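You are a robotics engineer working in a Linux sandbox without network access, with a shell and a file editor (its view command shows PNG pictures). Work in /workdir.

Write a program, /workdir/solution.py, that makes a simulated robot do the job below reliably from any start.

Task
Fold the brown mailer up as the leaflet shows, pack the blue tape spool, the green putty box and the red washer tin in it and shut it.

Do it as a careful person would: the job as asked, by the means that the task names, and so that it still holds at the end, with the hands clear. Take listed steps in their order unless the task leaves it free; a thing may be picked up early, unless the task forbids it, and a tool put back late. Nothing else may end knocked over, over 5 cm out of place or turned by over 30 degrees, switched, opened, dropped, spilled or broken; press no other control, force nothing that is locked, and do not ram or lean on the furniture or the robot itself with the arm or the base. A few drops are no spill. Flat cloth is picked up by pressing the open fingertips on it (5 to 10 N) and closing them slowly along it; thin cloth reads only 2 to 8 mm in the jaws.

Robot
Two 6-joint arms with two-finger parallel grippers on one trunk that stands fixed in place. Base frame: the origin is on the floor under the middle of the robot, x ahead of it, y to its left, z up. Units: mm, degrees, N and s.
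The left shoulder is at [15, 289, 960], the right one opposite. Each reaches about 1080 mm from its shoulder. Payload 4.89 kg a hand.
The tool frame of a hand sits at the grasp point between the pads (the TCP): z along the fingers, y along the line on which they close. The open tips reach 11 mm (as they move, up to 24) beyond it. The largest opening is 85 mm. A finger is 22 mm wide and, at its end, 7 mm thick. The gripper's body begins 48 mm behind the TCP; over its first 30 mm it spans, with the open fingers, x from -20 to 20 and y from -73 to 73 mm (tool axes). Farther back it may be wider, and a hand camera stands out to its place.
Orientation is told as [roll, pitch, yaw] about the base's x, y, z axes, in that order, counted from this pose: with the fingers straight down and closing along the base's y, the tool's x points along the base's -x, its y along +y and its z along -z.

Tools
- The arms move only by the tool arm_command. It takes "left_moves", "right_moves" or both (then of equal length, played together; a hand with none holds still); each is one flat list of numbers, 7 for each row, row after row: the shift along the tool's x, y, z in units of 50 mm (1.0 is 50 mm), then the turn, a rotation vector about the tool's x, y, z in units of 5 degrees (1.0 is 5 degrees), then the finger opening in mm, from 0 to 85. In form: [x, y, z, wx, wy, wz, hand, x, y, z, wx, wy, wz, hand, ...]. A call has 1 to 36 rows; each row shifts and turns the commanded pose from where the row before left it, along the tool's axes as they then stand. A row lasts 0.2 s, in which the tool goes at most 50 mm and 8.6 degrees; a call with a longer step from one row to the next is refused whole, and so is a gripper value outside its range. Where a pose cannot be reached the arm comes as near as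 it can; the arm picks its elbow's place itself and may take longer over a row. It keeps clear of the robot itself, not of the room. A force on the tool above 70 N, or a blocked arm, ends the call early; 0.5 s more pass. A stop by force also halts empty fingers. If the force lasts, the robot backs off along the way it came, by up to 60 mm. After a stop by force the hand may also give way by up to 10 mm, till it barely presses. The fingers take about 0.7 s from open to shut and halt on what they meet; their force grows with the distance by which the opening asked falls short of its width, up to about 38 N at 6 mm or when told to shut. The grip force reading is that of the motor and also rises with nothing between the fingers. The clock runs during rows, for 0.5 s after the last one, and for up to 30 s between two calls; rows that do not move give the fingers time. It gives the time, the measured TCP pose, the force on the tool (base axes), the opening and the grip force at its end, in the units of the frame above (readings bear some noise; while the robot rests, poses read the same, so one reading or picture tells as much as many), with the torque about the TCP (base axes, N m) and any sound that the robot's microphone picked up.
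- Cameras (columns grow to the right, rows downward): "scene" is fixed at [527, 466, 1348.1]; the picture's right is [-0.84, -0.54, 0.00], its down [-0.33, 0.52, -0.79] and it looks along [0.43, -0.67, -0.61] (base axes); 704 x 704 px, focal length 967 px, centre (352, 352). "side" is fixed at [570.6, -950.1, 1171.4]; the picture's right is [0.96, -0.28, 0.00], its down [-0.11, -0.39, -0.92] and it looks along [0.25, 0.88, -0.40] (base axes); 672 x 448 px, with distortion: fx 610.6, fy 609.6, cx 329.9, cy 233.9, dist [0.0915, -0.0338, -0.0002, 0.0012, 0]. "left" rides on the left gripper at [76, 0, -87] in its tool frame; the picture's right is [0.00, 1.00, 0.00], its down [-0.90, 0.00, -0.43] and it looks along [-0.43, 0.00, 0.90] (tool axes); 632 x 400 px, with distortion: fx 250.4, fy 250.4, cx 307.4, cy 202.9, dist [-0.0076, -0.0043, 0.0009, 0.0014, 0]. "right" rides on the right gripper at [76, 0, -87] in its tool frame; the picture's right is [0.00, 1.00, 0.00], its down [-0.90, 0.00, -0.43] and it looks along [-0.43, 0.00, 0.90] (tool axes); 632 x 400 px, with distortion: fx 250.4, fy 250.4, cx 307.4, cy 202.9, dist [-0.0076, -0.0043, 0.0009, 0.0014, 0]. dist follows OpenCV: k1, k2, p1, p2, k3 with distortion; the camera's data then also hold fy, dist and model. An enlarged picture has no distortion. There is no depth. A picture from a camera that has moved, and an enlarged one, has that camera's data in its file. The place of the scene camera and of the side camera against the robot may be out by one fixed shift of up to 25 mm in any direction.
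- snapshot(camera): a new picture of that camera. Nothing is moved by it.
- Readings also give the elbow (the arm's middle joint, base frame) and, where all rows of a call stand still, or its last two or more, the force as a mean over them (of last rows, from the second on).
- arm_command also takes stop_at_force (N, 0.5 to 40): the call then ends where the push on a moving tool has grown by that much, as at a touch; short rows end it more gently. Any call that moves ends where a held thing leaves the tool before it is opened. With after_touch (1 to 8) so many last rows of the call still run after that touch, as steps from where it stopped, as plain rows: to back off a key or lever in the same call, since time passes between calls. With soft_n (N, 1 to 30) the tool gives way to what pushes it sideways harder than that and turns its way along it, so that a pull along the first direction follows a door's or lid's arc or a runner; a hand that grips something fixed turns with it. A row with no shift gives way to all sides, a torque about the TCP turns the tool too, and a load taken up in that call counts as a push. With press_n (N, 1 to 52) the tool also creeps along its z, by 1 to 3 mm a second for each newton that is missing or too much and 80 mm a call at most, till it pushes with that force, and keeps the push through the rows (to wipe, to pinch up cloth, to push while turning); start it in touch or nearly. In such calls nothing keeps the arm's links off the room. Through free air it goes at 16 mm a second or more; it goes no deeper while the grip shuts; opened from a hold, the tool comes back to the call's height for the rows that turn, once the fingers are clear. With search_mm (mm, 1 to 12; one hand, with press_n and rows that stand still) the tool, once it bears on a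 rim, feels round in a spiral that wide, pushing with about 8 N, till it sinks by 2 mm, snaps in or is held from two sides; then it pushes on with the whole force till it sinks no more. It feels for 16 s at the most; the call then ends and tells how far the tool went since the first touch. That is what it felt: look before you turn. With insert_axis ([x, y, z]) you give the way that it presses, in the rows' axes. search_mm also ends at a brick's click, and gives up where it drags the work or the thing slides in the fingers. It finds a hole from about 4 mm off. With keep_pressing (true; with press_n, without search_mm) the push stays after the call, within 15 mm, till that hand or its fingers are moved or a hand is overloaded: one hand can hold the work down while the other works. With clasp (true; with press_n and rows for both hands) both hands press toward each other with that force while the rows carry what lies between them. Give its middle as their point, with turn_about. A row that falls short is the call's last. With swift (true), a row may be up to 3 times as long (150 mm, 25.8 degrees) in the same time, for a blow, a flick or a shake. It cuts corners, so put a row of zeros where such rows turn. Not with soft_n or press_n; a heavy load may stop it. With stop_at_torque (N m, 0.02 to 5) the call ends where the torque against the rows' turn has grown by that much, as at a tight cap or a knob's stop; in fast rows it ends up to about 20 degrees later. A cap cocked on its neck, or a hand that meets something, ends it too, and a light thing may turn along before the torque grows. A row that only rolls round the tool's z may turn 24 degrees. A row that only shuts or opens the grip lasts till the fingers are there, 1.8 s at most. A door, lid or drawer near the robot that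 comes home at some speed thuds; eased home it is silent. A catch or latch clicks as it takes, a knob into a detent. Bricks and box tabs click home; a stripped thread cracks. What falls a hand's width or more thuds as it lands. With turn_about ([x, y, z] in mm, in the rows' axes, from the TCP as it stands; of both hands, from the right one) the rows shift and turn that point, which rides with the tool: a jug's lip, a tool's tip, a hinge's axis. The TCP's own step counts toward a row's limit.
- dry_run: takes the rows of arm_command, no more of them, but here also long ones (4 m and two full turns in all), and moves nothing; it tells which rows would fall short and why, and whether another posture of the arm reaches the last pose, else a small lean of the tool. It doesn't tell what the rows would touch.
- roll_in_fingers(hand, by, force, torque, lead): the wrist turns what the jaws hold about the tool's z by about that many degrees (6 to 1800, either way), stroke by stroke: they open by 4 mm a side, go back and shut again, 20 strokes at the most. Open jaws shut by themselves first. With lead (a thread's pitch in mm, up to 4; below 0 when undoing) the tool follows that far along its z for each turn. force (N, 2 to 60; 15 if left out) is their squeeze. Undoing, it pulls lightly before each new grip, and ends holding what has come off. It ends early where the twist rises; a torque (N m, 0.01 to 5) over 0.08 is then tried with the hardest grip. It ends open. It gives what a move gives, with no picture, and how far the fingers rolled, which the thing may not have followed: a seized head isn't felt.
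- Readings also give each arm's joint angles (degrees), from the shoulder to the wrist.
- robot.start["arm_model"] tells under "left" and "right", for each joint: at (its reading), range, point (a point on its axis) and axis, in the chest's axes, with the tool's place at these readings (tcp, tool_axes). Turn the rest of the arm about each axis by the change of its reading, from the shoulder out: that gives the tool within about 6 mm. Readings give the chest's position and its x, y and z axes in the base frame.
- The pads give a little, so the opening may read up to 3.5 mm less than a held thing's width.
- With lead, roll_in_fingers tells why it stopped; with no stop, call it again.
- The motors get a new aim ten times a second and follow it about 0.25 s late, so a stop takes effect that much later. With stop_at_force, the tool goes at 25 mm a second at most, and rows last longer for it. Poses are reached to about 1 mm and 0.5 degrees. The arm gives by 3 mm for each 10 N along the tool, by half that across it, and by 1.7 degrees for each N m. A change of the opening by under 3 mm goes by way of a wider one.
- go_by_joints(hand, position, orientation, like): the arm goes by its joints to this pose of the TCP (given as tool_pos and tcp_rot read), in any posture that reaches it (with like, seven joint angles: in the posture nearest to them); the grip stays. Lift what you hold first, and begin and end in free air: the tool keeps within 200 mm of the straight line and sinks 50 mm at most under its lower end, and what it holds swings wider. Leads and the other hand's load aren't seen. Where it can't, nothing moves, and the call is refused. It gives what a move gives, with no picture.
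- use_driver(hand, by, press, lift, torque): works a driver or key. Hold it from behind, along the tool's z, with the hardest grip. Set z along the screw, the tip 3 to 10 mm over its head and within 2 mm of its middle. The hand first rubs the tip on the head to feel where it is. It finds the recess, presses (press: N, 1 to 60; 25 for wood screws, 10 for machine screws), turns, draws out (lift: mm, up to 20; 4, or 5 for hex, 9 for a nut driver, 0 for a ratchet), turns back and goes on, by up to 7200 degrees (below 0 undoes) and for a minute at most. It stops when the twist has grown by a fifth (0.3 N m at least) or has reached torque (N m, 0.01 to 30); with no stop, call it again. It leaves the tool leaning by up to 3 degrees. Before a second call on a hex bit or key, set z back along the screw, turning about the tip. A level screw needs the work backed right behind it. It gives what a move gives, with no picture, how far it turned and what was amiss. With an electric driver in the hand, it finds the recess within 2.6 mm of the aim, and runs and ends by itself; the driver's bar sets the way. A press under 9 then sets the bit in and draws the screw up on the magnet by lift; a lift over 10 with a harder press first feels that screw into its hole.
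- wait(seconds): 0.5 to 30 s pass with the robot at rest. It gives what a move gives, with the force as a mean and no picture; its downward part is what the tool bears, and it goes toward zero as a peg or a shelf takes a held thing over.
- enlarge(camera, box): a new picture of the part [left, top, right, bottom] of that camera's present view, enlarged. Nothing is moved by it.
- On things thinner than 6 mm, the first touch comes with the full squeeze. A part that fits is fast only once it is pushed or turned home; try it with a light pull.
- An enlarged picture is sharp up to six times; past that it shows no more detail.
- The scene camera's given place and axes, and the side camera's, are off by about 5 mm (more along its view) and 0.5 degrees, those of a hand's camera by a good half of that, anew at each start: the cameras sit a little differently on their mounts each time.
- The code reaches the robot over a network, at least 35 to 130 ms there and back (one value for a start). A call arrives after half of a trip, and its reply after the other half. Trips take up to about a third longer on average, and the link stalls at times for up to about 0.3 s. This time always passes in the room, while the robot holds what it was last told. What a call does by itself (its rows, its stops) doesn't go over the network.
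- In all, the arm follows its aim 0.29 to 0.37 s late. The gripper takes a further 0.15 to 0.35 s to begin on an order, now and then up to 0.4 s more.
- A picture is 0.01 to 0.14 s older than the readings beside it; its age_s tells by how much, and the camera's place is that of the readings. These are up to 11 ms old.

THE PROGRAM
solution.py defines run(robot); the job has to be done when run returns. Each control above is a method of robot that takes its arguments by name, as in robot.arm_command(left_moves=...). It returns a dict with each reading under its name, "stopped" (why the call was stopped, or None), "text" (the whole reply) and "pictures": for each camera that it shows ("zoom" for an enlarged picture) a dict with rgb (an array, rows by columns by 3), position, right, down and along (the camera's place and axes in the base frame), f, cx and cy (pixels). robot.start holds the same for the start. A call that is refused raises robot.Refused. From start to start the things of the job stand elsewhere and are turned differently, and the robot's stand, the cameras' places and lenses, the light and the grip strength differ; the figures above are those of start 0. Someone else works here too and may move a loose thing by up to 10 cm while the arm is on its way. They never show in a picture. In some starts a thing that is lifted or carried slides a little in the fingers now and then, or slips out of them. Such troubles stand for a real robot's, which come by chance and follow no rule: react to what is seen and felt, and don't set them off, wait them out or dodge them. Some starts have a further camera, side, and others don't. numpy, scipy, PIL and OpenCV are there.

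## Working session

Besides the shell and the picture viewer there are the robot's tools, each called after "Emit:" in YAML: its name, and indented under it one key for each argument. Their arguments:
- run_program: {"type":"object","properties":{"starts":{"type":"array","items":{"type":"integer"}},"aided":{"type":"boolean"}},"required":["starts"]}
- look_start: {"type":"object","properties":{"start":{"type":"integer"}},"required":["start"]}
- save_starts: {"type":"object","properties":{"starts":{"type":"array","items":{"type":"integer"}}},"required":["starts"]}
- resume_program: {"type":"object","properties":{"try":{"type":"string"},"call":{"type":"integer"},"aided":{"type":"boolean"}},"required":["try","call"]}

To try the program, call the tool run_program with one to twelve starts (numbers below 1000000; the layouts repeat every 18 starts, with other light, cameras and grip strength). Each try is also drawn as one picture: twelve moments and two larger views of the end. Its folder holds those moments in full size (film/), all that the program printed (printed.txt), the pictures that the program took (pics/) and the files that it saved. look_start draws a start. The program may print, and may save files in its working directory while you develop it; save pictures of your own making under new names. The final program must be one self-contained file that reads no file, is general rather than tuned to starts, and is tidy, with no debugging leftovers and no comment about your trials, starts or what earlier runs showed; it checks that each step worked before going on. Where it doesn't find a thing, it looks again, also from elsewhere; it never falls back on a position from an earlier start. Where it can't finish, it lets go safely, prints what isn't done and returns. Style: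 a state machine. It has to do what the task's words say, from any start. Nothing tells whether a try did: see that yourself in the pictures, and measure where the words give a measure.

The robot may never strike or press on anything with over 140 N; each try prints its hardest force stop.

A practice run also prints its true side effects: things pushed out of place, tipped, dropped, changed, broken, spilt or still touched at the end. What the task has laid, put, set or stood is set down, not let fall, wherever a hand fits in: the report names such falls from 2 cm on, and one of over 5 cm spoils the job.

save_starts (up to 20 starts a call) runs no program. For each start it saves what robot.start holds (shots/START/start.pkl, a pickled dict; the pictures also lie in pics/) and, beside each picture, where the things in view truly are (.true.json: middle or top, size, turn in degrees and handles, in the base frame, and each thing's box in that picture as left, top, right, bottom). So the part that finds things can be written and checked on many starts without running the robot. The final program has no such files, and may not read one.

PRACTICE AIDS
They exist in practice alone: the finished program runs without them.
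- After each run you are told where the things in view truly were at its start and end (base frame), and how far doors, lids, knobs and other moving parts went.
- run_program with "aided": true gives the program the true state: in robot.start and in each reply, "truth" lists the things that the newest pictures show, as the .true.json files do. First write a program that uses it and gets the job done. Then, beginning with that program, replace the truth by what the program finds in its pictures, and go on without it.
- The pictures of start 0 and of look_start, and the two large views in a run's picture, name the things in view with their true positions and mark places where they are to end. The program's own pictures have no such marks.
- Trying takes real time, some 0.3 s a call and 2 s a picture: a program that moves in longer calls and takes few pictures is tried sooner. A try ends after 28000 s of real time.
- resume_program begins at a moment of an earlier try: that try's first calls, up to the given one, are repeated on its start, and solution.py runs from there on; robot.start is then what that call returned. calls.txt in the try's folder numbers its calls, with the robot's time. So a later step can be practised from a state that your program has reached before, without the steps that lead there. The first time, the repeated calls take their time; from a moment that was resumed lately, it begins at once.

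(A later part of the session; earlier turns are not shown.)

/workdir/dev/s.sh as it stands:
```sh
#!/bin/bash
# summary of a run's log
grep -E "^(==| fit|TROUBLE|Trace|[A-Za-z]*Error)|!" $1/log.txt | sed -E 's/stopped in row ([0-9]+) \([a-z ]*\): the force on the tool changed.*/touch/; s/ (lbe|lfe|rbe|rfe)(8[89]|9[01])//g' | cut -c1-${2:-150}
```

Emit:
run_program:
  starts: [14,17,15,3]
  aided: true

```text
start 14: the program ran to its end; ended at 1093 s after 775 calls; force stops 0; side effects: kit box is still touched; kit box back is still touched; picture: runs/038_start14/film.png
truly, at the start (base frame, mm): brown mailer middle [746.0, -256.0, 721.0], turned 18.0 degrees; blue tape spool middle [777.0, 155.0, 728.0], turned 142.0 degrees; brown mailer inside top [745.0, -253.0, 723.0], turned 18.0 degrees; green putty box middle [847.0, -405.0, 729.0], turned 173.0 degrees; red washer tin middle [927.0, 38.0, 728.0], turned -141.0 degrees; brown mailer left front ear middle [663.0, -369.0, 721.0], turned to -0.0 degrees (shut 90.0, open 0.0); brown mailer left wall top middle [599.0, -304.0, 721.0], turned to -0.0 degrees (shut 90.0, open 0.0); brown mailer left outer wall middle [629.0, -294.0, 721.0], turned to -0.0 degrees (shut 90.0, open 0.0); brown mailer left inner wall middle [568.0, -314.0, 721.0], turned to -0.0 degrees (shut 90.0, open 0.0); brown mailer tuck flap middle [672.0, -26.0, 721.0], turned to -0.0 degrees (shut 90.0, open 0.0); brown mailer front wall middle [771.0, -335.0, 721.0], turned to 0.0 degrees (shut 90.0, open 0.0); brown mailer left back ear middle [613.0, -214.0, 721.0], turned to 0.0 degrees (shut 90.0, open 0.0); brown mailer left lid wing middle [597.0, -131.0, 721.0], turned to 0.0 degrees (shut 90.0, open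 0.0); brown mailer lid middle [696.0, -100.0, 721.0], turned to -0.0 degrees (shut 90.0, open 0.0); brown mailer back wall middle [721.0, -177.0, 721.0], turned to -0.0 degrees (shut 90.0, open 0.0); brown mailer right lid wing middle [794.0, -68.0, 721.0], turned to 0.0 degrees (shut 90.0, open 0.0)
truly, at the end (base frame, mm): brown mailer middle [597.0, -192.0, 721.0], turned -70.0 degrees; blue tape spool middle [777.0, 155.0, 728.0], turned 142.0 degrees; brown mailer inside top [601.0, -191.0, 723.0], turned -70.0 degrees; green putty box middle [847.0, -405.0, 729.0], turned 173.0 degrees; red washer tin middle [927.0, 38.0, 728.0], turned -141.0 degrees; brown mailer back wall middle [675.0, -163.0, 722.0], turned to 0.0 degrees (shut 90.0, open 0.0); brown mailer right back ear middle [713.0, -270.0, 722.0], turned to 0.0 degrees (shut 90.0, open 0.0); brown mailer right outer wall middle [640.0, -307.0, 722.0], turned to 0.0 degrees (shut 90.0, open 0.0); brown mailer front wall middle [520.0, -221.0, 722.0], turned to 0.1 degrees (shut 90.0, open 0.0); brown mailer lid middle [751.0, -135.0, 722.0], turned to 0.0 degrees (shut 90.0, open 0.0); brown mailer left back ear middle [634.0, -57.0, 722.0], turned to 0.3 degrees (shut 90.0, open 0.0); brown mailer left outer wall middle [555.0, -77.0, 722.0], turned to 0.1 degrees (shut 90.0, open 0.0); brown mailer right wall top middle [651.0, -337.0, 722.0], turned to 0.0 degrees (shut 90.0, open 0.0); brown mailer right front ear middle [560.0, -327.0, 722.0], turned to 0.0 degrees (shut 90.0, open 0.0); brown mailer right lid wing middle [788.0, -232.0, 722.0], turned to 0.0 degrees (shut 90.0, open 0.0); brown mailer left wall top middle [543.0, -47.0, 722.0], turned to -0.0 degrees (shut 90.0, open 0.0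)
truly, parts that move: brown mailer left front ear turns from 90 (shut) to 0 (open) degrees: -0 at the start, -0 to -0 on the way, -0 at the end; brown mailer left wall top turns from 90 (shut) to 0 (open) degrees: -0 at the start, -0 to -0 on the way, -0 at the end; brown mailer left outer wall turns from 90 (shut) to 0 (open) degrees: -0 at the start, -0.4 to 0.1 on the way, 0.1 at the end; brown mailer left inner wall turns from 90 (shut) to 0 (open) degrees: -0 at the start, -0 to -0 on the way, -0 at the end; brown mailer tuck flap turns from 90 (shut) to 0 (open) degrees: -0 at the start, -0 to -0 on the way, -0 at the end; brown mailer front wall turns from 90 (shut) to 0 (open) degrees: 0 at the start, 0 to 0.1 on the way, 0.1 at the end; brown mailer left back ear turns from 90 (shut) to 0 (open) degrees: 0 at the start, 0 to 0.4 on the way, 0.3 at the end; brown mailer left lid wing turns from 90 (shut) to 0 (open) degrees: 0 at the start, 0 to 0.3 on the way, 0.3 at the end

start 17: the program ran to its end; ended at 45 s after 27 calls; force stops 0; side effects: kit box is still touched; kit box front is still touched; picture: runs/038_start17/film.png
truly, at the start (base frame, mm): brown mailer middle [692.0, -206.0, 721.0], turned -107.0 degrees; blue tape spool middle [915.0, -11.0, 728.0], turned 25.0 degrees; brown mailer inside top [696.0, -207.0, 723.0], turned -107.0 degrees; green putty box middle [893.0, -398.0, 729.0], turned 154.0 degrees; red washer tin middle [794.0, 152.0, 728.0], turned -27.0 degrees; brown mailer right inner wall middle [636.0, -384.0, 721.0], turned to 0.0 degrees (shut 90.0, open 0.0); brown mailer right wall top middle [645.0, -353.0, 721.0], turned to 0.0 degrees (shut 90.0, open 0.0); brown mailer right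 outer wall middle [655.0, -323.0, 721.0], turned to -0.0 degrees (shut 90.0, open 0.0); brown mailer right back ear middle [736.0, -339.0, 721.0], turned to 0.0 degrees (shut 90.0, open 0.0); brown mailer left inner wall middle [748.0, -28.0, 721.0], turned to 0.0 degrees (shut 90.0, open 0.0); brown mailer left front ear middle [648.0, -73.0, 721.0], turned to -0.0 degrees (shut 90.0, open 0.0); brown mailer left wall top middle [739.0, -58.0, 721.0], turned to 0.0 degrees (shut 90.0, open 0.0); brown mailer right front ear middle [580.0, -290.0, 721.0], turned to -0.0 degrees (shut 90.0, open 0.0); brown mailer right lid wing middle [818.0, -354.0, 721.0], turned to 0.0 degrees (shut 90.0, open 0.0); brown mailer left outer wall middle [729.0, -89.0, 721.0], turned to -0.0 degrees (shut 90.0, open 0.0); brown mailer back wall middle [771.0, -231.0, 721.0], turned to -0.0 degrees (shut 90.0, open 0.0)
truly, at the end (base frame, mm): brown mailer middle [549.0, -206.0, 722.0], turned -97.0 degrees; blue tape spool middle [915.0, -11.0, 728.0], turned 25.0 degrees; brown mailer inside top [553.0, -207.0, 723.0], turned -97.0 degrees; green putty box middle [893.0, -398.0, 729.0], turned 154.0 degrees; red washer tin middle [794.0, 152.0, 728.0], turned -27.0 degrees; brown mailer front wall middle [467.0, -196.0, 720.0], turned to -2.4 degrees (shut 90.0, open 0.0); brown mailer right outer wall middle [533.0, -328.0, 722.0], turned to 0.0 degrees (shut 90.0, open 0.0); brown mailer right front ear middle [453.0, -308.0, 720.0], turned to 0.0 degrees (shut 90.0, open 0.0); brown mailer back wall middle [631.0, -217.0, 722.0], turned to -0.3 degrees (shut 90.0, open 0.0); brown mailer right wall top middle [529.0, -360.0, 722.0], turned to 0.0 degrees (shut 90.0, open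 0.0); brown mailer right back ear middle [615.0, -329.0, 722.0], turned to 0.1 degrees (shut 90.0, open 0.0); brown mailer left front ear middle [482.0, -83.0, 720.0], turned to 0.4 degrees (shut 90.0, open 0.0); brown mailer left outer wall middle [564.0, -85.0, 722.0], turned to 0.0 degrees (shut 90.0, open 0.0); brown mailer right inner wall middle [525.0, -391.0, 722.0], turned to 0.0 degrees (shut 90.0, open 0.0); brown mailer left back ear middle [644.0, -104.0, 722.0], turned to 0.0 degrees (shut 90.0, open 0.0); brown mailer left wall top middle [568.0, -52.0, 722.0], turned to 0.0 degrees (shut 90.0, open 0.0)
truly, parts that move: brown mailer right inner wall turns from 90 (shut) to 0 (open) degrees: 0 at the start, 0 to 0 on the way, 0 at the end; brown mailer right wall top turns from 90 (shut) to 0 (open) degrees: 0 at the start, 0 to 0 on the way, 0 at the end; brown mailer right outer wall turns from 90 (shut) to 0 (open) degrees: -0 at the start, -0 to 0.2 on the way, 0 at the end; brown mailer right back ear turns from 90 (shut) to 0 (open) degrees: 0 at the start, 0 to 0.1 on the way, 0.1 at the end; brown mailer left inner wall turns from 90 (shut) to 0 (open) degrees: 0 at the start, 0 to 0 on the way, 0 at the end; brown mailer left front ear turns from 90 (shut) to 0 (open) degrees: -0 at the start, -0 to 0.4 on the way, 0.4 at the end; brown mailer left wall top turns from 90 (shut) to 0 (open) degrees: 0 at the start, 0 to 0 on the way, 0 at the end; brown mailer right front ear turns from 90 (shut) to 0 (open) degrees: -0 at the start, -0 to -0 on the way, 0 at the end

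start 15: the program ran to its end; ended at 45 s after 28 calls; force stops 0; side effects: kit box is still touched; picture: runs/038_start15/film.png
truly, at the start (base frame, mm): brown mailer middle [753.0, -179.0, 721.0], turned -80.0 degrees; blue tape spool middle [725.0, 163.0, 728.0], turned 71.0 degrees; brown mailer inside top [757.0, -178.0, 723.0], turned -80.0 degrees; green putty box middle [976.0, -334.0, 729.0], turned -50.0 degrees; red washer tin middle [1024.0, 134.0, 728.0], turned -70.0 degrees; yellow screen middle [787.0, 405.0, 741.0], turned -90.0 degrees; yellow screen middle [845.0, 405.0, 741.0], turned -90.0 degrees; screen board middle [845.0, 405.0, 729.0], turned -90.0 degrees; brown mailer right front ear middle [693.0, -305.0, 721.0], turned to -0.0 degrees (shut 90.0, open 0.0); yellow screen middle [903.0, 405.0, 741.0], turned -90.0 degrees; red nozzle middle [730.0, 516.0, 731.0], turned -90.0 degrees; flush cap middle [805.0, 500.0, 733.0], turned -90.0 degrees; brown mailer left inner wall middle [721.0, 5.0, 721.0], turned to 0.0 degrees (shut 90.0, open 0.0); brown mailer front wall middle [672.0, -193.0, 721.0], turned to 0.0 degrees (shut 90.0, open 0.0); brown mailer right wall top middle [781.0, -331.0, 721.0], turned to 0.0 degrees (shut 90.0, open 0.0); brown mailer right outer wall middle [775.0, -299.0, 721.0], turned to -0.0 degrees (shut 90.0, open 0.0)
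truly, at the end (base frame, mm): brown mailer middle [651.0, -151.0, 721.0], turned -87.0 degrees; blue tape spool middle [725.0, 163.0, 728.0], turned 71.0 degrees; brown mailer inside top [655.0, -151.0, 723.0], turned -87.0 degrees; green putty box middle [976.0, -334.0, 729.0], turned -50.0 degrees; red washer tin middle [1024.0, 134.0, 728.0], turned -70.0 degrees; brown mailer left outer wall middle [645.0, -29.0, 722.0], turned to 0.0 degrees (shut 90.0, open 0.0); brown mailer front wall middle [568.0, -155.0, 722.0], turned to 0.1 degrees (shut 90.0, open 0.0); brown mailer left front ear middle [564.0, -42.0, 722.0], turned to 0.0 degrees (shut 90.0, open 0.0); brown mailer back wall middle [734.0, -147.0, 722.0], turned to -0.0 degrees (shut 90.0, open 0.0); brown mailer left wall top middle [643.0, 3.0, 722.0], turned to 0.0 degrees (shut 90.0, open 0.0); brown mailer left back ear middle [727.0, -34.0, 722.0], turned to 0.0 degrees (shut 90.0, open 0.0); brown mailer left inner wall middle [641.0, 35.0, 722.0], turned to -0.0 degrees (shut 90.0, open 0.0); brown mailer right outer wall middle [657.0, -274.0, 722.0], turned to 0.0 degrees (shut 90.0, open 0.0); brown mailer right front ear middle [575.0, -269.0, 722.0], turned to 0.0 degrees (shut 90.0, open 0.0); brown mailer lid middle [815.0, -143.0, 722.0], turned to 0.0 degrees (shut 90.0, open 0.0); brown mailer right back ear middle [738.0, -260.0, 722.0], turned to 0.1 degrees (shut 90.0, open 0.0)
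truly, parts that move: brown mailer right front ear turns from 90 (shut) to 0 (open) degrees: -0 at the start, -0 to -0 on the way, 0 at the end; brown mailer left inner wall turns from 90 (shut) to 0 (open) degrees: 0 at the start, 0 to 0 on the way, -0 at the end; brown mailer front wall turns from 90 (shut) to 0 (open) degrees: 0 at the start, 0 to 0.1 on the way, 0.1 at the end; brown mailer right wall top turns from 90 (shut) to 0 (open) degrees: 0 at the start, 0 to 0 on the way, -0 at the end; brown mailer right outer wall turns from 90 (shut) to 0 (open) degrees: -0 at the start, -0 to -0 on the way, 0 at the end; brown mailer right back ear turns from 90 (shut) to 0 (open) degrees: 0 at the start, 0 to 0.1 on the way, 0.1 at the end; brown mailer right inner wall turns from 90 (shut) to 0 (open) degrees: 0 at the start, 0 to 0 on the way, 0 at the end; brown mailer back wall turns from 90 (shut) to 0 (open) degrees: -0 at the start, -0 to -0 on the way, -0 at the end

start 3: the program ran to its end; ended at 48 s after 28 calls; force stops 0; side effects: kit box is still touched; kit box back is still touched; picture: runs/038_start3/film.png
truly, at the start (base frame, mm): brown mailer middle [719.0, -122.0, 721.0], turned -103.0 degrees; blue tape spool middle [941.0, 37.0, 728.0], turned 142.0 degrees; brown mailer inside top [723.0, -123.0, 723.0], turned -103.0 degrees; green putty box middle [966.0, -466.0, 729.0], turned 42.0 degrees; red washer tin middle [1007.0, -96.0, 728.0], turned -174.0 degrees; brown mailer left front ear middle [666.0, 8.0, 721.0], turned to -0.0 degrees (shut 90.0, open 0.0); brown mailer right inner wall middle [676.0, -303.0, 721.0], turned to 0.0 degrees (shut 90.0, open 0.0); brown mailer right wall top middle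 [683.0, -272.0, 721.0], turned to 0.0 degrees (shut 90.0, open 0.0); brown mailer left inner wall middle [763.0, 60.0, 721.0], turned to 0.0 degrees (shut 90.0, open 0.0); brown mailer left wall top middle [755.0, 29.0, 721.0], turned to 0.0 degrees (shut 90.0, open 0.0); brown mailer left outer wall middle [748.0, -3.0, 721.0], turned to -0.0 degrees (shut 90.0, open 0.0); brown mailer right front ear middle [613.0, -213.0, 721.0], turned to -0.0 degrees (shut 90.0, open 0.0); brown mailer right outer wall middle [691.0, -241.0, 721.0], turned to -0.0 degrees (shut 90.0, open 0.0); brown mailer front wall middle [639.0, -103.0, 721.0], turned to -0.0 degrees (shut 90.0, open 0.0); brown mailer right back ear middle [772.0, -251.0, 721.0], turned to 0.0 degrees (shut 90.0, open 0.0); brown mailer left back ear middle [825.0, -30.0, 721.0], turned to 0.0 degrees (shut 90.0, open 0.0)
truly, at the end (base frame, mm): brown mailer middle [650.0, -140.0, 721.0], turned -99.0 degrees; blue tape spool middle [941.0, 37.0, 728.0], turned 142.0 degrees; brown mailer inside top [654.0, -141.0, 723.0], turned -99.0 degrees; green putty box middle [966.0, -466.0, 729.0], turned 42.0 degrees; red washer tin middle [1007.0, -96.0, 728.0], turned -174.0 degrees; brown mailer back wall middle [732.0, -154.0, 721.0], turned to -0.0 degrees (shut 90.0, open 0.0); brown mailer right outer wall middle [630.0, -261.0, 722.0], turned to 0.0 degrees (shut 90.0, open 0.0); brown mailer front wall middle [568.0, -127.0, 722.0], turned to 0.1 degrees (shut 90.0, open 0.0); brown mailer right back ear middle [712.0, -265.0, 722.0], turned to 0.1 degrees (shut 90.0, open 0.0); brown mailer right front ear middle [551.0, -239.0, 722.0], turned to 0.0 degrees (shut 90.0, open 0.0); brown mailer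 right wall top middle [625.0, -293.0, 722.0], turned to 0.0 degrees (shut 90.0, open 0.0); brown mailer left outer wall middle [670.0, -19.0, 722.0], turned to 0.0 degrees (shut 90.0, open 0.0); brown mailer lid middle [812.0, -167.0, 722.0], turned to 0.0 degrees (shut 90.0, open 0.0); brown mailer left back ear middle [749.0, -41.0, 722.0], turned to 0.0 degrees (shut 90.0, open 0.0); brown mailer right inner wall middle [620.0, -324.0, 722.0], turned to 0.0 degrees (shut 90.0, open 0.0); brown mailer left front ear middle [588.0, -15.0, 722.0], turned to 0.0 degrees (shut 90.0, open 0.0)
truly, parts that move: brown mailer left front ear turns from 90 (shut) to 0 (open) degrees: -0 at the start, -0 to -0 on the way, 0 at the end; brown mailer right inner wall turns from 90 (shut) to 0 (open) degrees: 0 at the start, 0 to 0 on the way, 0 at the end; brown mailer right wall top turns from 90 (shut) to 0 (open) degrees: 0 at the start, 0 to 0 on the way, 0 at the end; brown mailer left inner wall turns from 90 (shut) to 0 (open) degrees: 0 at the start, 0 to 0 on the way, 0 at the end; brown mailer left wall top turns from 90 (shut) to 0 (open) degrees: 0 at the start, 0 to 0 on the way, -0 at the end; brown mailer left outer wall turns from 90 (shut) to 0 (open) degrees: -0 at the start, -0 to -0 on the way, 0 at the end; brown mailer right front ear turns from 90 (shut) to 0 (open) degrees: -0 at the start, -0 to -0 on the way, 0 at the end; brown mailer right outer wall turns from 90 (shut) to 0 (open) degrees: -0 at the start, -0 to 0.1 on the way, 0 at the end
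```

```bash
cd /workdir; for d in runs/038_*; do echo "#### $d"; dev/s.sh $d 130 | grep -E "^(TROUBLE|Trace|[A-Za-z]*Error|== end)|!" | grep -v "touch$" | cut -c1-170; grep "^==" $d/log.txt | awk '{printf "%s:%s ",$2,$4}'; echo; grep "^ items" $d/log.txt | tail -1; done
```

```text
#### runs/038_start14
  . 420 r[630,-176,751] F[1,0,0] w85.3 T 608,-202,722 y50 t0  ! stopped in row 3 (right hand): the held thing left the tool; the c
TROUBLE place_blank the blank does not follow the fingertips
== end 775 1093.1 T 597,-192,721 y20 t0  edge 570.0 table 719.7625150120119 mounts [0. 0. 0. 0. 0. 0. 0. 0. 0. 0. 0. 0.]
survey:0 feel_edge:3 place_blank:7 survey:17 place_blank:20 survey:30 place_blank:33 survey:43 place_blank:46 survey:56 place_blank:59 survey:69 place_blank:72 survey:82 place_blank:85 survey:95 place_blank:98 survey:108 place_blank:111 survey:121 place_blank:124 survey:134 place_blank:137 survey:147 place_blank:150 survey:160 place_blank:163 survey:173 place_blank:176 survey:186 place_blank:189 survey:199 place_blank:202 survey:212 place_blank:215 survey:225 place_blank:228 survey:238 place_blank:241 survey:251 place_blank:254 survey:264 place_blank:267 survey:277 place_blank:280 survey:290 place_blank:293 survey:303 place_blank:306 survey:316 place_blank:319 survey:329 place_blank:332 survey:342 place_blank:345 survey:355 place_blank:358 survey:368 place_blank:371 survey:381 place_blank:384 survey:394 place_blank:397 survey:407 place_blank:410 survey:421 place_blank:424 survey:434 place_blank:437 survey:447 place_blank:450 survey:460 place_blank:463 survey:473 place_blank:476 survey:486 place_blank:489 survey:499 place_blank:502 survey:512 place_blank:515 survey:525 place_blank:528 survey:538 place_blank:541 survey:551 place_blank:554 survey:564 place_blank:567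 survey:577 place_blank:580 survey:590 place_blank:593 survey:603 place_blank:606 survey:616 place_blank:619 survey:629 place_blank:632 survey:642 place_blank:645 survey:655 place_blank:658 survey:668 place_blank:671 survey:681 place_blank:684 survey:694 place_blank:697 survey:707 place_blank:710 survey:722 place_blank:725 survey:735 place_blank:738 survey:752 place_blank:755 end:1093.1 
#### runs/038_start15
TROUBLE place_blank the blank does not follow the fingertips
== end 28 45.2 T 651,-151,721 y3 t0  edge 620.1 table 719.662515012012 mounts [0. 0. 0. 0. 0. 0. 0. 0. 0. 0. 0. 0.]
survey:0 feel_edge:3 place_blank:8 end:45.2 
#### runs/038_start17
TROUBLE place_blank the blank does not follow the fingertips
== end 27 45.2 T 549,-206,722 y-7 t0  edge 520.1 table 719.562515012012 mounts [0. 0. 0. 0. 0. 0. 0. 0. 0. 0. 0. 0.]
survey:0 feel_edge:3 place_blank:7 end:45.2 
#### runs/038_start3
TROUBLE place_blank the blank does not follow the fingertips
== end 28 48.4 T 650,-140,721 y-9 t0  edge 620.1 table 719.962515012012 mounts [0. 0. 0. 0. 0. 0. 0. 0. 0. 0. 0. 0.]
survey:0 feel_edge:3 place_blank:8 end:48.4 
```

```bash
cd /workdir; wc -l src/* dev/*; cat src/1_geometry.py src/3_arms.py
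```

```text
   182 src/1_geometry.py
   201 src/2_vision.py
    99 src/3_arms.py
   136 src/4_poses.py
   520 src/5_job.py
    11 dev/build.py
    25 dev/e1.py
     8 dev/e10.py
    15 dev/e11.py
    14 dev/e12.py
     9 dev/e13.py
    20 dev/e14.py
    10 dev/e15.py
     5 dev/e16.py
    10 dev/e17.py
    12 dev/e18.py
     9 dev/e19.py
    19 dev/e2.py
    18 dev/e20.py
    18 dev/e21.py
    25 dev/e22.py
    18 dev/e23.py
    12 dev/e24.py
    23 dev/e3.py
    35 dev/e4.py
    13 dev/e5.py
    39 dev/e6.py
    19 dev/e7.py
    28 dev/e8.py
    18 dev/e9.py
     8 dev/ed.py
    72 dev/harness.py
     1 dev/l.sh
     2 dev/last.sh
   186 dev/lib.py
     2 dev/mk.sh
   189 dev/model.py
    12 dev/mont.py
    24 dev/rect.py
     3 dev/s.sh
    14 dev/t1.py
    25 dev/t10.py
     6 dev/t11.py
    27 dev/t12.py
    15 dev/t13.py
     8 dev/t14.py
     9 dev/t15.py
    27 dev/t2.py
    14 dev/t3.py
    19 dev/t4.py
    14 dev/t5.py
     9 dev/t6.py
    14 dev/t7.py
    16 dev/t8.py
    12 dev/t9.py
    25 dev/vis.py
    14 dev/x1.py
  2338 total
"""Fold the brown mailer, pack the spool, the putty and the tin in it, and shut it.

Units are mm, degrees and N. The mailer's own frame lies on the table under the middle of
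its floor: x runs toward the lid, y to the left, z up. A side is +1 (left) or -1 (right).
"""
import re
from collections import Counter, namedtuple

import cv2
import numpy as np
from scipy.ndimage import map_coordinates
from scipy.optimize import brentq, least_squares
from scipy.spatial.transform import Rotation

LEFT, RIGHT = 1, -1
HAND = {LEFT: "left", RIGHT: "right"}


class Trouble(Exception):
    """A step did not go as it should."""


# ---------------------------------------------------------------- geometry

X, Y, Z = np.eye(3)
DOWN = np.diag([-1.0, 1.0, -1.0])


def vec(*values):
    return np.array(values, float)


def unit(v):
    return v / np.linalg.norm(v)


def cos(angle):
    return np.cos(np.radians(angle))


def sin(angle):
    return np.sin(np.radians(angle))


def wrap(angle, period=360):
    return (angle + period / 2) % period - period / 2


def bearing(v):
    return np.degrees(np.arctan2(v[1], v[0]))


def turn(axis, angle):
    return cv2.Rodrigues(np.radians(angle) * axis)[0]


def axes(z, x):
    """Tool axes with the fingers along z and the camera as near toward x as can be."""
    z = unit(z)
    x = unit(x - z * (x @ z))
    return np.c_[x, np.cross(z, x), z]


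def sweep(start, end, step=7.5):
    return np.linspace(start, end, int(abs(end - start) / step) + 2)


class Pose(namedtuple("Pose", "p R w")):
    """Place and axes of a tool, and the opening of its jaws."""

    def back(self, distance):
        return self._replace(p=self.p - distance * self.R[:, 2])

    def shift(self, x=0, y=0, z=0):
        return self._replace(p=self.p + vec(x, y, z))

    def jaws(self, opening):
        return self._replace(w=opening)


class Frame(namedtuple("Frame", "p R")):
    """A rigid motion; frame * frame and frame * pose compose."""

    def __mul__(self, other):
        return other._replace(p=self.point(other.p), R=self.R @ other.R)

    def point(self, points):
        return points @ self.R.T + self.p

    def local(self, points):
        return (points - self.p) @ self.R


def hinged(pivot, axis, angle):
    R = turn(axis, angle)
    return Frame(pivot - R @ pivot, R)


def tip_length(opening):
    """How far the fingertips stand beyond the tool's origin."""
    return 24.2 - 60 * (1 - np.sqrt(1 - ((opening / 2 - 5) / 60) ** 2))


def tips_at(point, R, opening=0):
    return Pose(point - tip_length(opening) * R[:, 2], R, opening)


# ---------------------------------------------------------------- the mailer's shape

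THICKNESS = 3
Panel = namedtuple("Panel", "parent pivot axis corners")


def strip(x0, x1, y0, y1):
    return [(x0, y0), (x1, y0), (x1, y1), (x0, y1)]


def make_panels():
    """The blank's panels as they lie flat; side panels are keyed (name, side)."""
    flap = [(216.3, 77.5), (250, 77.5), (262, 72), (268, 60)]
    ear = [(57.5, 90), (109.5, 90), (108.5, 116), (94, 140), (60, 140), (57.5, 137)]
    wing = [(114, 82.4), (115, 92), (125, 108), (140, 122), (158, 131), (194, 131), (210, 82.4)]
    inner = [(-51.3, 158.3), (51.3, 158.3), (48, 214), (37, 217), (-37, 217), (-48, 214)]
    panels = {
        "floor": Panel(None, None, None, strip(-54, 54, -93.4, 93.4)),
        "front": Panel("floor", -54 * X, Y, strip(-111.5, -54, -90, 90)),
        "back": Panel("floor", 54 * X, -Y, strip(54, 111.3, -90, 90)),
        "lid": Panel("back", 111.3 * X, -Y, strip(111.3, 216.3, -82.4, 82.4)),
        "flap": Panel("lid", 216.3 * X, -Y, flap + [(x, -y) for x, y in flap[::-1]]),
    }
    for side in HAND:
        for name, parent, crease, corners in (
                ("front ear", "front", 90, [(-x, y) for x, y in ear]),
                ("back ear", "back", 90, ear),
                ("outer", "floor", 93.4, strip(-55, 55, 93.4, 151.4)),
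                ("rim", ("outer", side), 151.4, strip(-51.3, 51.3, 151.4, 158.3)),
                ("inner", ("rim", side), 158.3, inner),
                ("wing", "lid", 82.4, wing)):
            panels[name, side] = Panel(parent, side * crease * Y, side * X,
                                       [(x, side * y) for x, y in corners])
    return panels


def outline_samples(corners, spacing=6):
    """Points along a panel's outline on both of its faces, and the outline's direction."""
    points, directions = [], []
    for a, b in zip(corners, corners[1:] + corners[:1]):
        a, b = vec(*a, 0), vec(*b, 0)
        for share in np.linspace(0, 1, int(np.linalg.norm(b - a) / spacing) + 2)[:-1]:
            points.append(a + share * (b - a))
            directions.append(unit(b - a))
    return np.array([np.array(points) + face * THICKNESS / 2 * Z for face in (-1, 1)]), np.array(directions)


PANELS = make_panels()
SAMPLES = {name: outline_samples(panel.corners) for name, panel in PANELS.items()}
PANEL_ENDS = np.cumsum([len(directions) for _, directions in SAMPLES.values()])[:-1]


def mailer_frame(model):
    return Frame(vec(model["x"], model["y"], model["table"]), turn(Z, model["yaw"]))


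def mailer_outline(model):
    """All outline points (face, point, xyz) and their directions, folded as the model says."""
    frames = {"floor": mailer_frame(model) * Frame(THICKNESS / 2 * Z, np.eye(3))}
    for name, panel in PANELS.items():
        if panel.parent:
            frames[name] = frames[panel.parent] * hinged(panel.pivot, panel.axis, model[name])
    points = [frames[name].point(SAMPLES[name][0]) for name in PANELS]
    directions = [SAMPLES[name][1] @ frames[name].R.T for name in PANELS]
    return np.concatenate(points, axis=1), np.concatenate(directions)


def flat_model(table):
    """What is known of the scene: the mailer's place, its fold angles, the cameras' mounting errors."""
    model = {"x": 0.0, "y": 0.0, "yaw": 0.0, "table": table}
    model.update({name: 0.0 for name in PANELS})
    model.update({("mount", side, i): 0.0 for side in HAND for i in range(6)})
    return model


# ---------------------------------------------------------------- the arms

def between(a, b, share):
    twist = Rotation.from_matrix(a.R.T @ b.R).as_rotvec(degrees=True)
    return Pose(a.p + share * (b.p - a.p), a.R @ turn(twist, share), a.w + share * (b.w - a.w))


def row(a, b):
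    twist = Rotation.from_matrix(a.R.T @ b.R).as_rotvec(degrees=True)
    return [*(a.R.T @ (b.p - a.p) / 50), *(twist / 5), np.clip(b.w, 0, 85)]


def row_arguments(chains):
    return {HAND[side] + "_moves": [float(x) for a, b in zip(chain, chain[1:]) for x in row(a, b)]
            for side, chain in chains.items()}


class Arms:
    """Leads the hands through poses given in the base frame."""

    def __init__(self, robot):
        self.robot = robot
        self.reply = robot.start
        self.clicks = 0
        self.aim = {side: self.measured(side) for side in HAND}

    def reading(self, side, name):
        return np.array(self.reply[f"{HAND[side]}_{name}"], float)

    def width(self, side):
        return float(self.reading(side, "width"))

    def measured(self, side):
        R = Rotation.from_euler("xyz", self.reading(side, "tcp_rot"), degrees=True).as_matrix() @ DOWN
        return Pose(self.reading(side, "tool_pos"), R, self.width(side))

    def settle(self, side):
        """Counts further moves from where the free hand really is."""
        self.aim[side] = self.aim[side]._replace(p=self.measured(side).p)

    def note(self, reply):
        self.reply = reply
        self.clicks += sum(line.count("click") for line in reply["text"].splitlines() if "heard" in line)

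    def wait(self, seconds):
        self.note(self.robot.wait(seconds=seconds))

    def reaches(self, side, poses):
        return "short by" not in self.robot.dry_run(**row_arguments({side: [self.aim[side], *poses]}))["text"]

    def steps(self, ways, step):
        """Cuts the ways of one or both hands into rows that keep time with each other."""
        now = {side: self.aim[side] for side in ways}
        rows = []
        for i in range(max(map(len, ways.values()))):
            goal = {side: way[min(i, len(way) - 1)] for side, way in ways.items()}
            legs = [np.array(row(now[side], goal[side])) for side in ways]
            count = int(max(max(np.linalg.norm(leg[:3]) * 50 / step, np.linalg.norm(leg[3:6]) * 5 / 8) for leg in legs)) + 1
            rows += [{side: between(now[side], goal[side], (k + 1) / count) for side in ways} for k in range(count)]
            now = goal
        return rows

    def move(self, ways, step=40, touch=None, exact=True):
        """Runs the ways {side: poses}. With touch (N) it ends at a contact and tells whether there was one."""
        rows = self.steps(ways, step)
        options = {"stop_at_force": touch} if touch else {}
        while rows:
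            chains = {side: [self.aim[side]] + [poses[side] for poses in rows[:36]] for side in ways}
            self.note(self.robot.arm_command(**row_arguments(chains), **options))
            why = self.reply["stopped"]
            if why:
                number = re.search(r"row (\d+)", why)
                last = min(int(number.group(1)) if number else 36, len(rows), 36)
                for side, chain in chains.items():
                    self.stopped_in(side, chain[last - 1], chain[last], "row's line" in why)
                if "left the tool" in why:
                    rows = self.steps({side: [poses[side] for poses in rows[last - 1:]] for side in ways}, 49)
                    continue
                if touch and "force" in why:
                    return True
                raise Trouble(f"an arm was stopped: {why}")
            self.aim.update({side: chain[-1] for side, chain in chains.items()})
            if "short by" in self.reply["text"]:
                for side in ways:
                    if np.linalg.norm(row(self.aim[side], self.measured(side))[:6]) > 0.25:
                        self.aim[side] = self.measured(side).jaws(self.aim[side].w)
                if exact:
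                    raise Trouble("a pose is out of reach")
            rows = rows[36:]
        return False

    def stopped_in(self, side, start, end, on_line):
        here = self.measured(side).jaws(end.w)
        way = end.p - start.p
        if on_line and np.linalg.norm(way) > 1e-6:
            here = end._replace(p=start.p + way * (way @ (here.p - start.p)) / (way @ way))
        self.aim[side] = here
```

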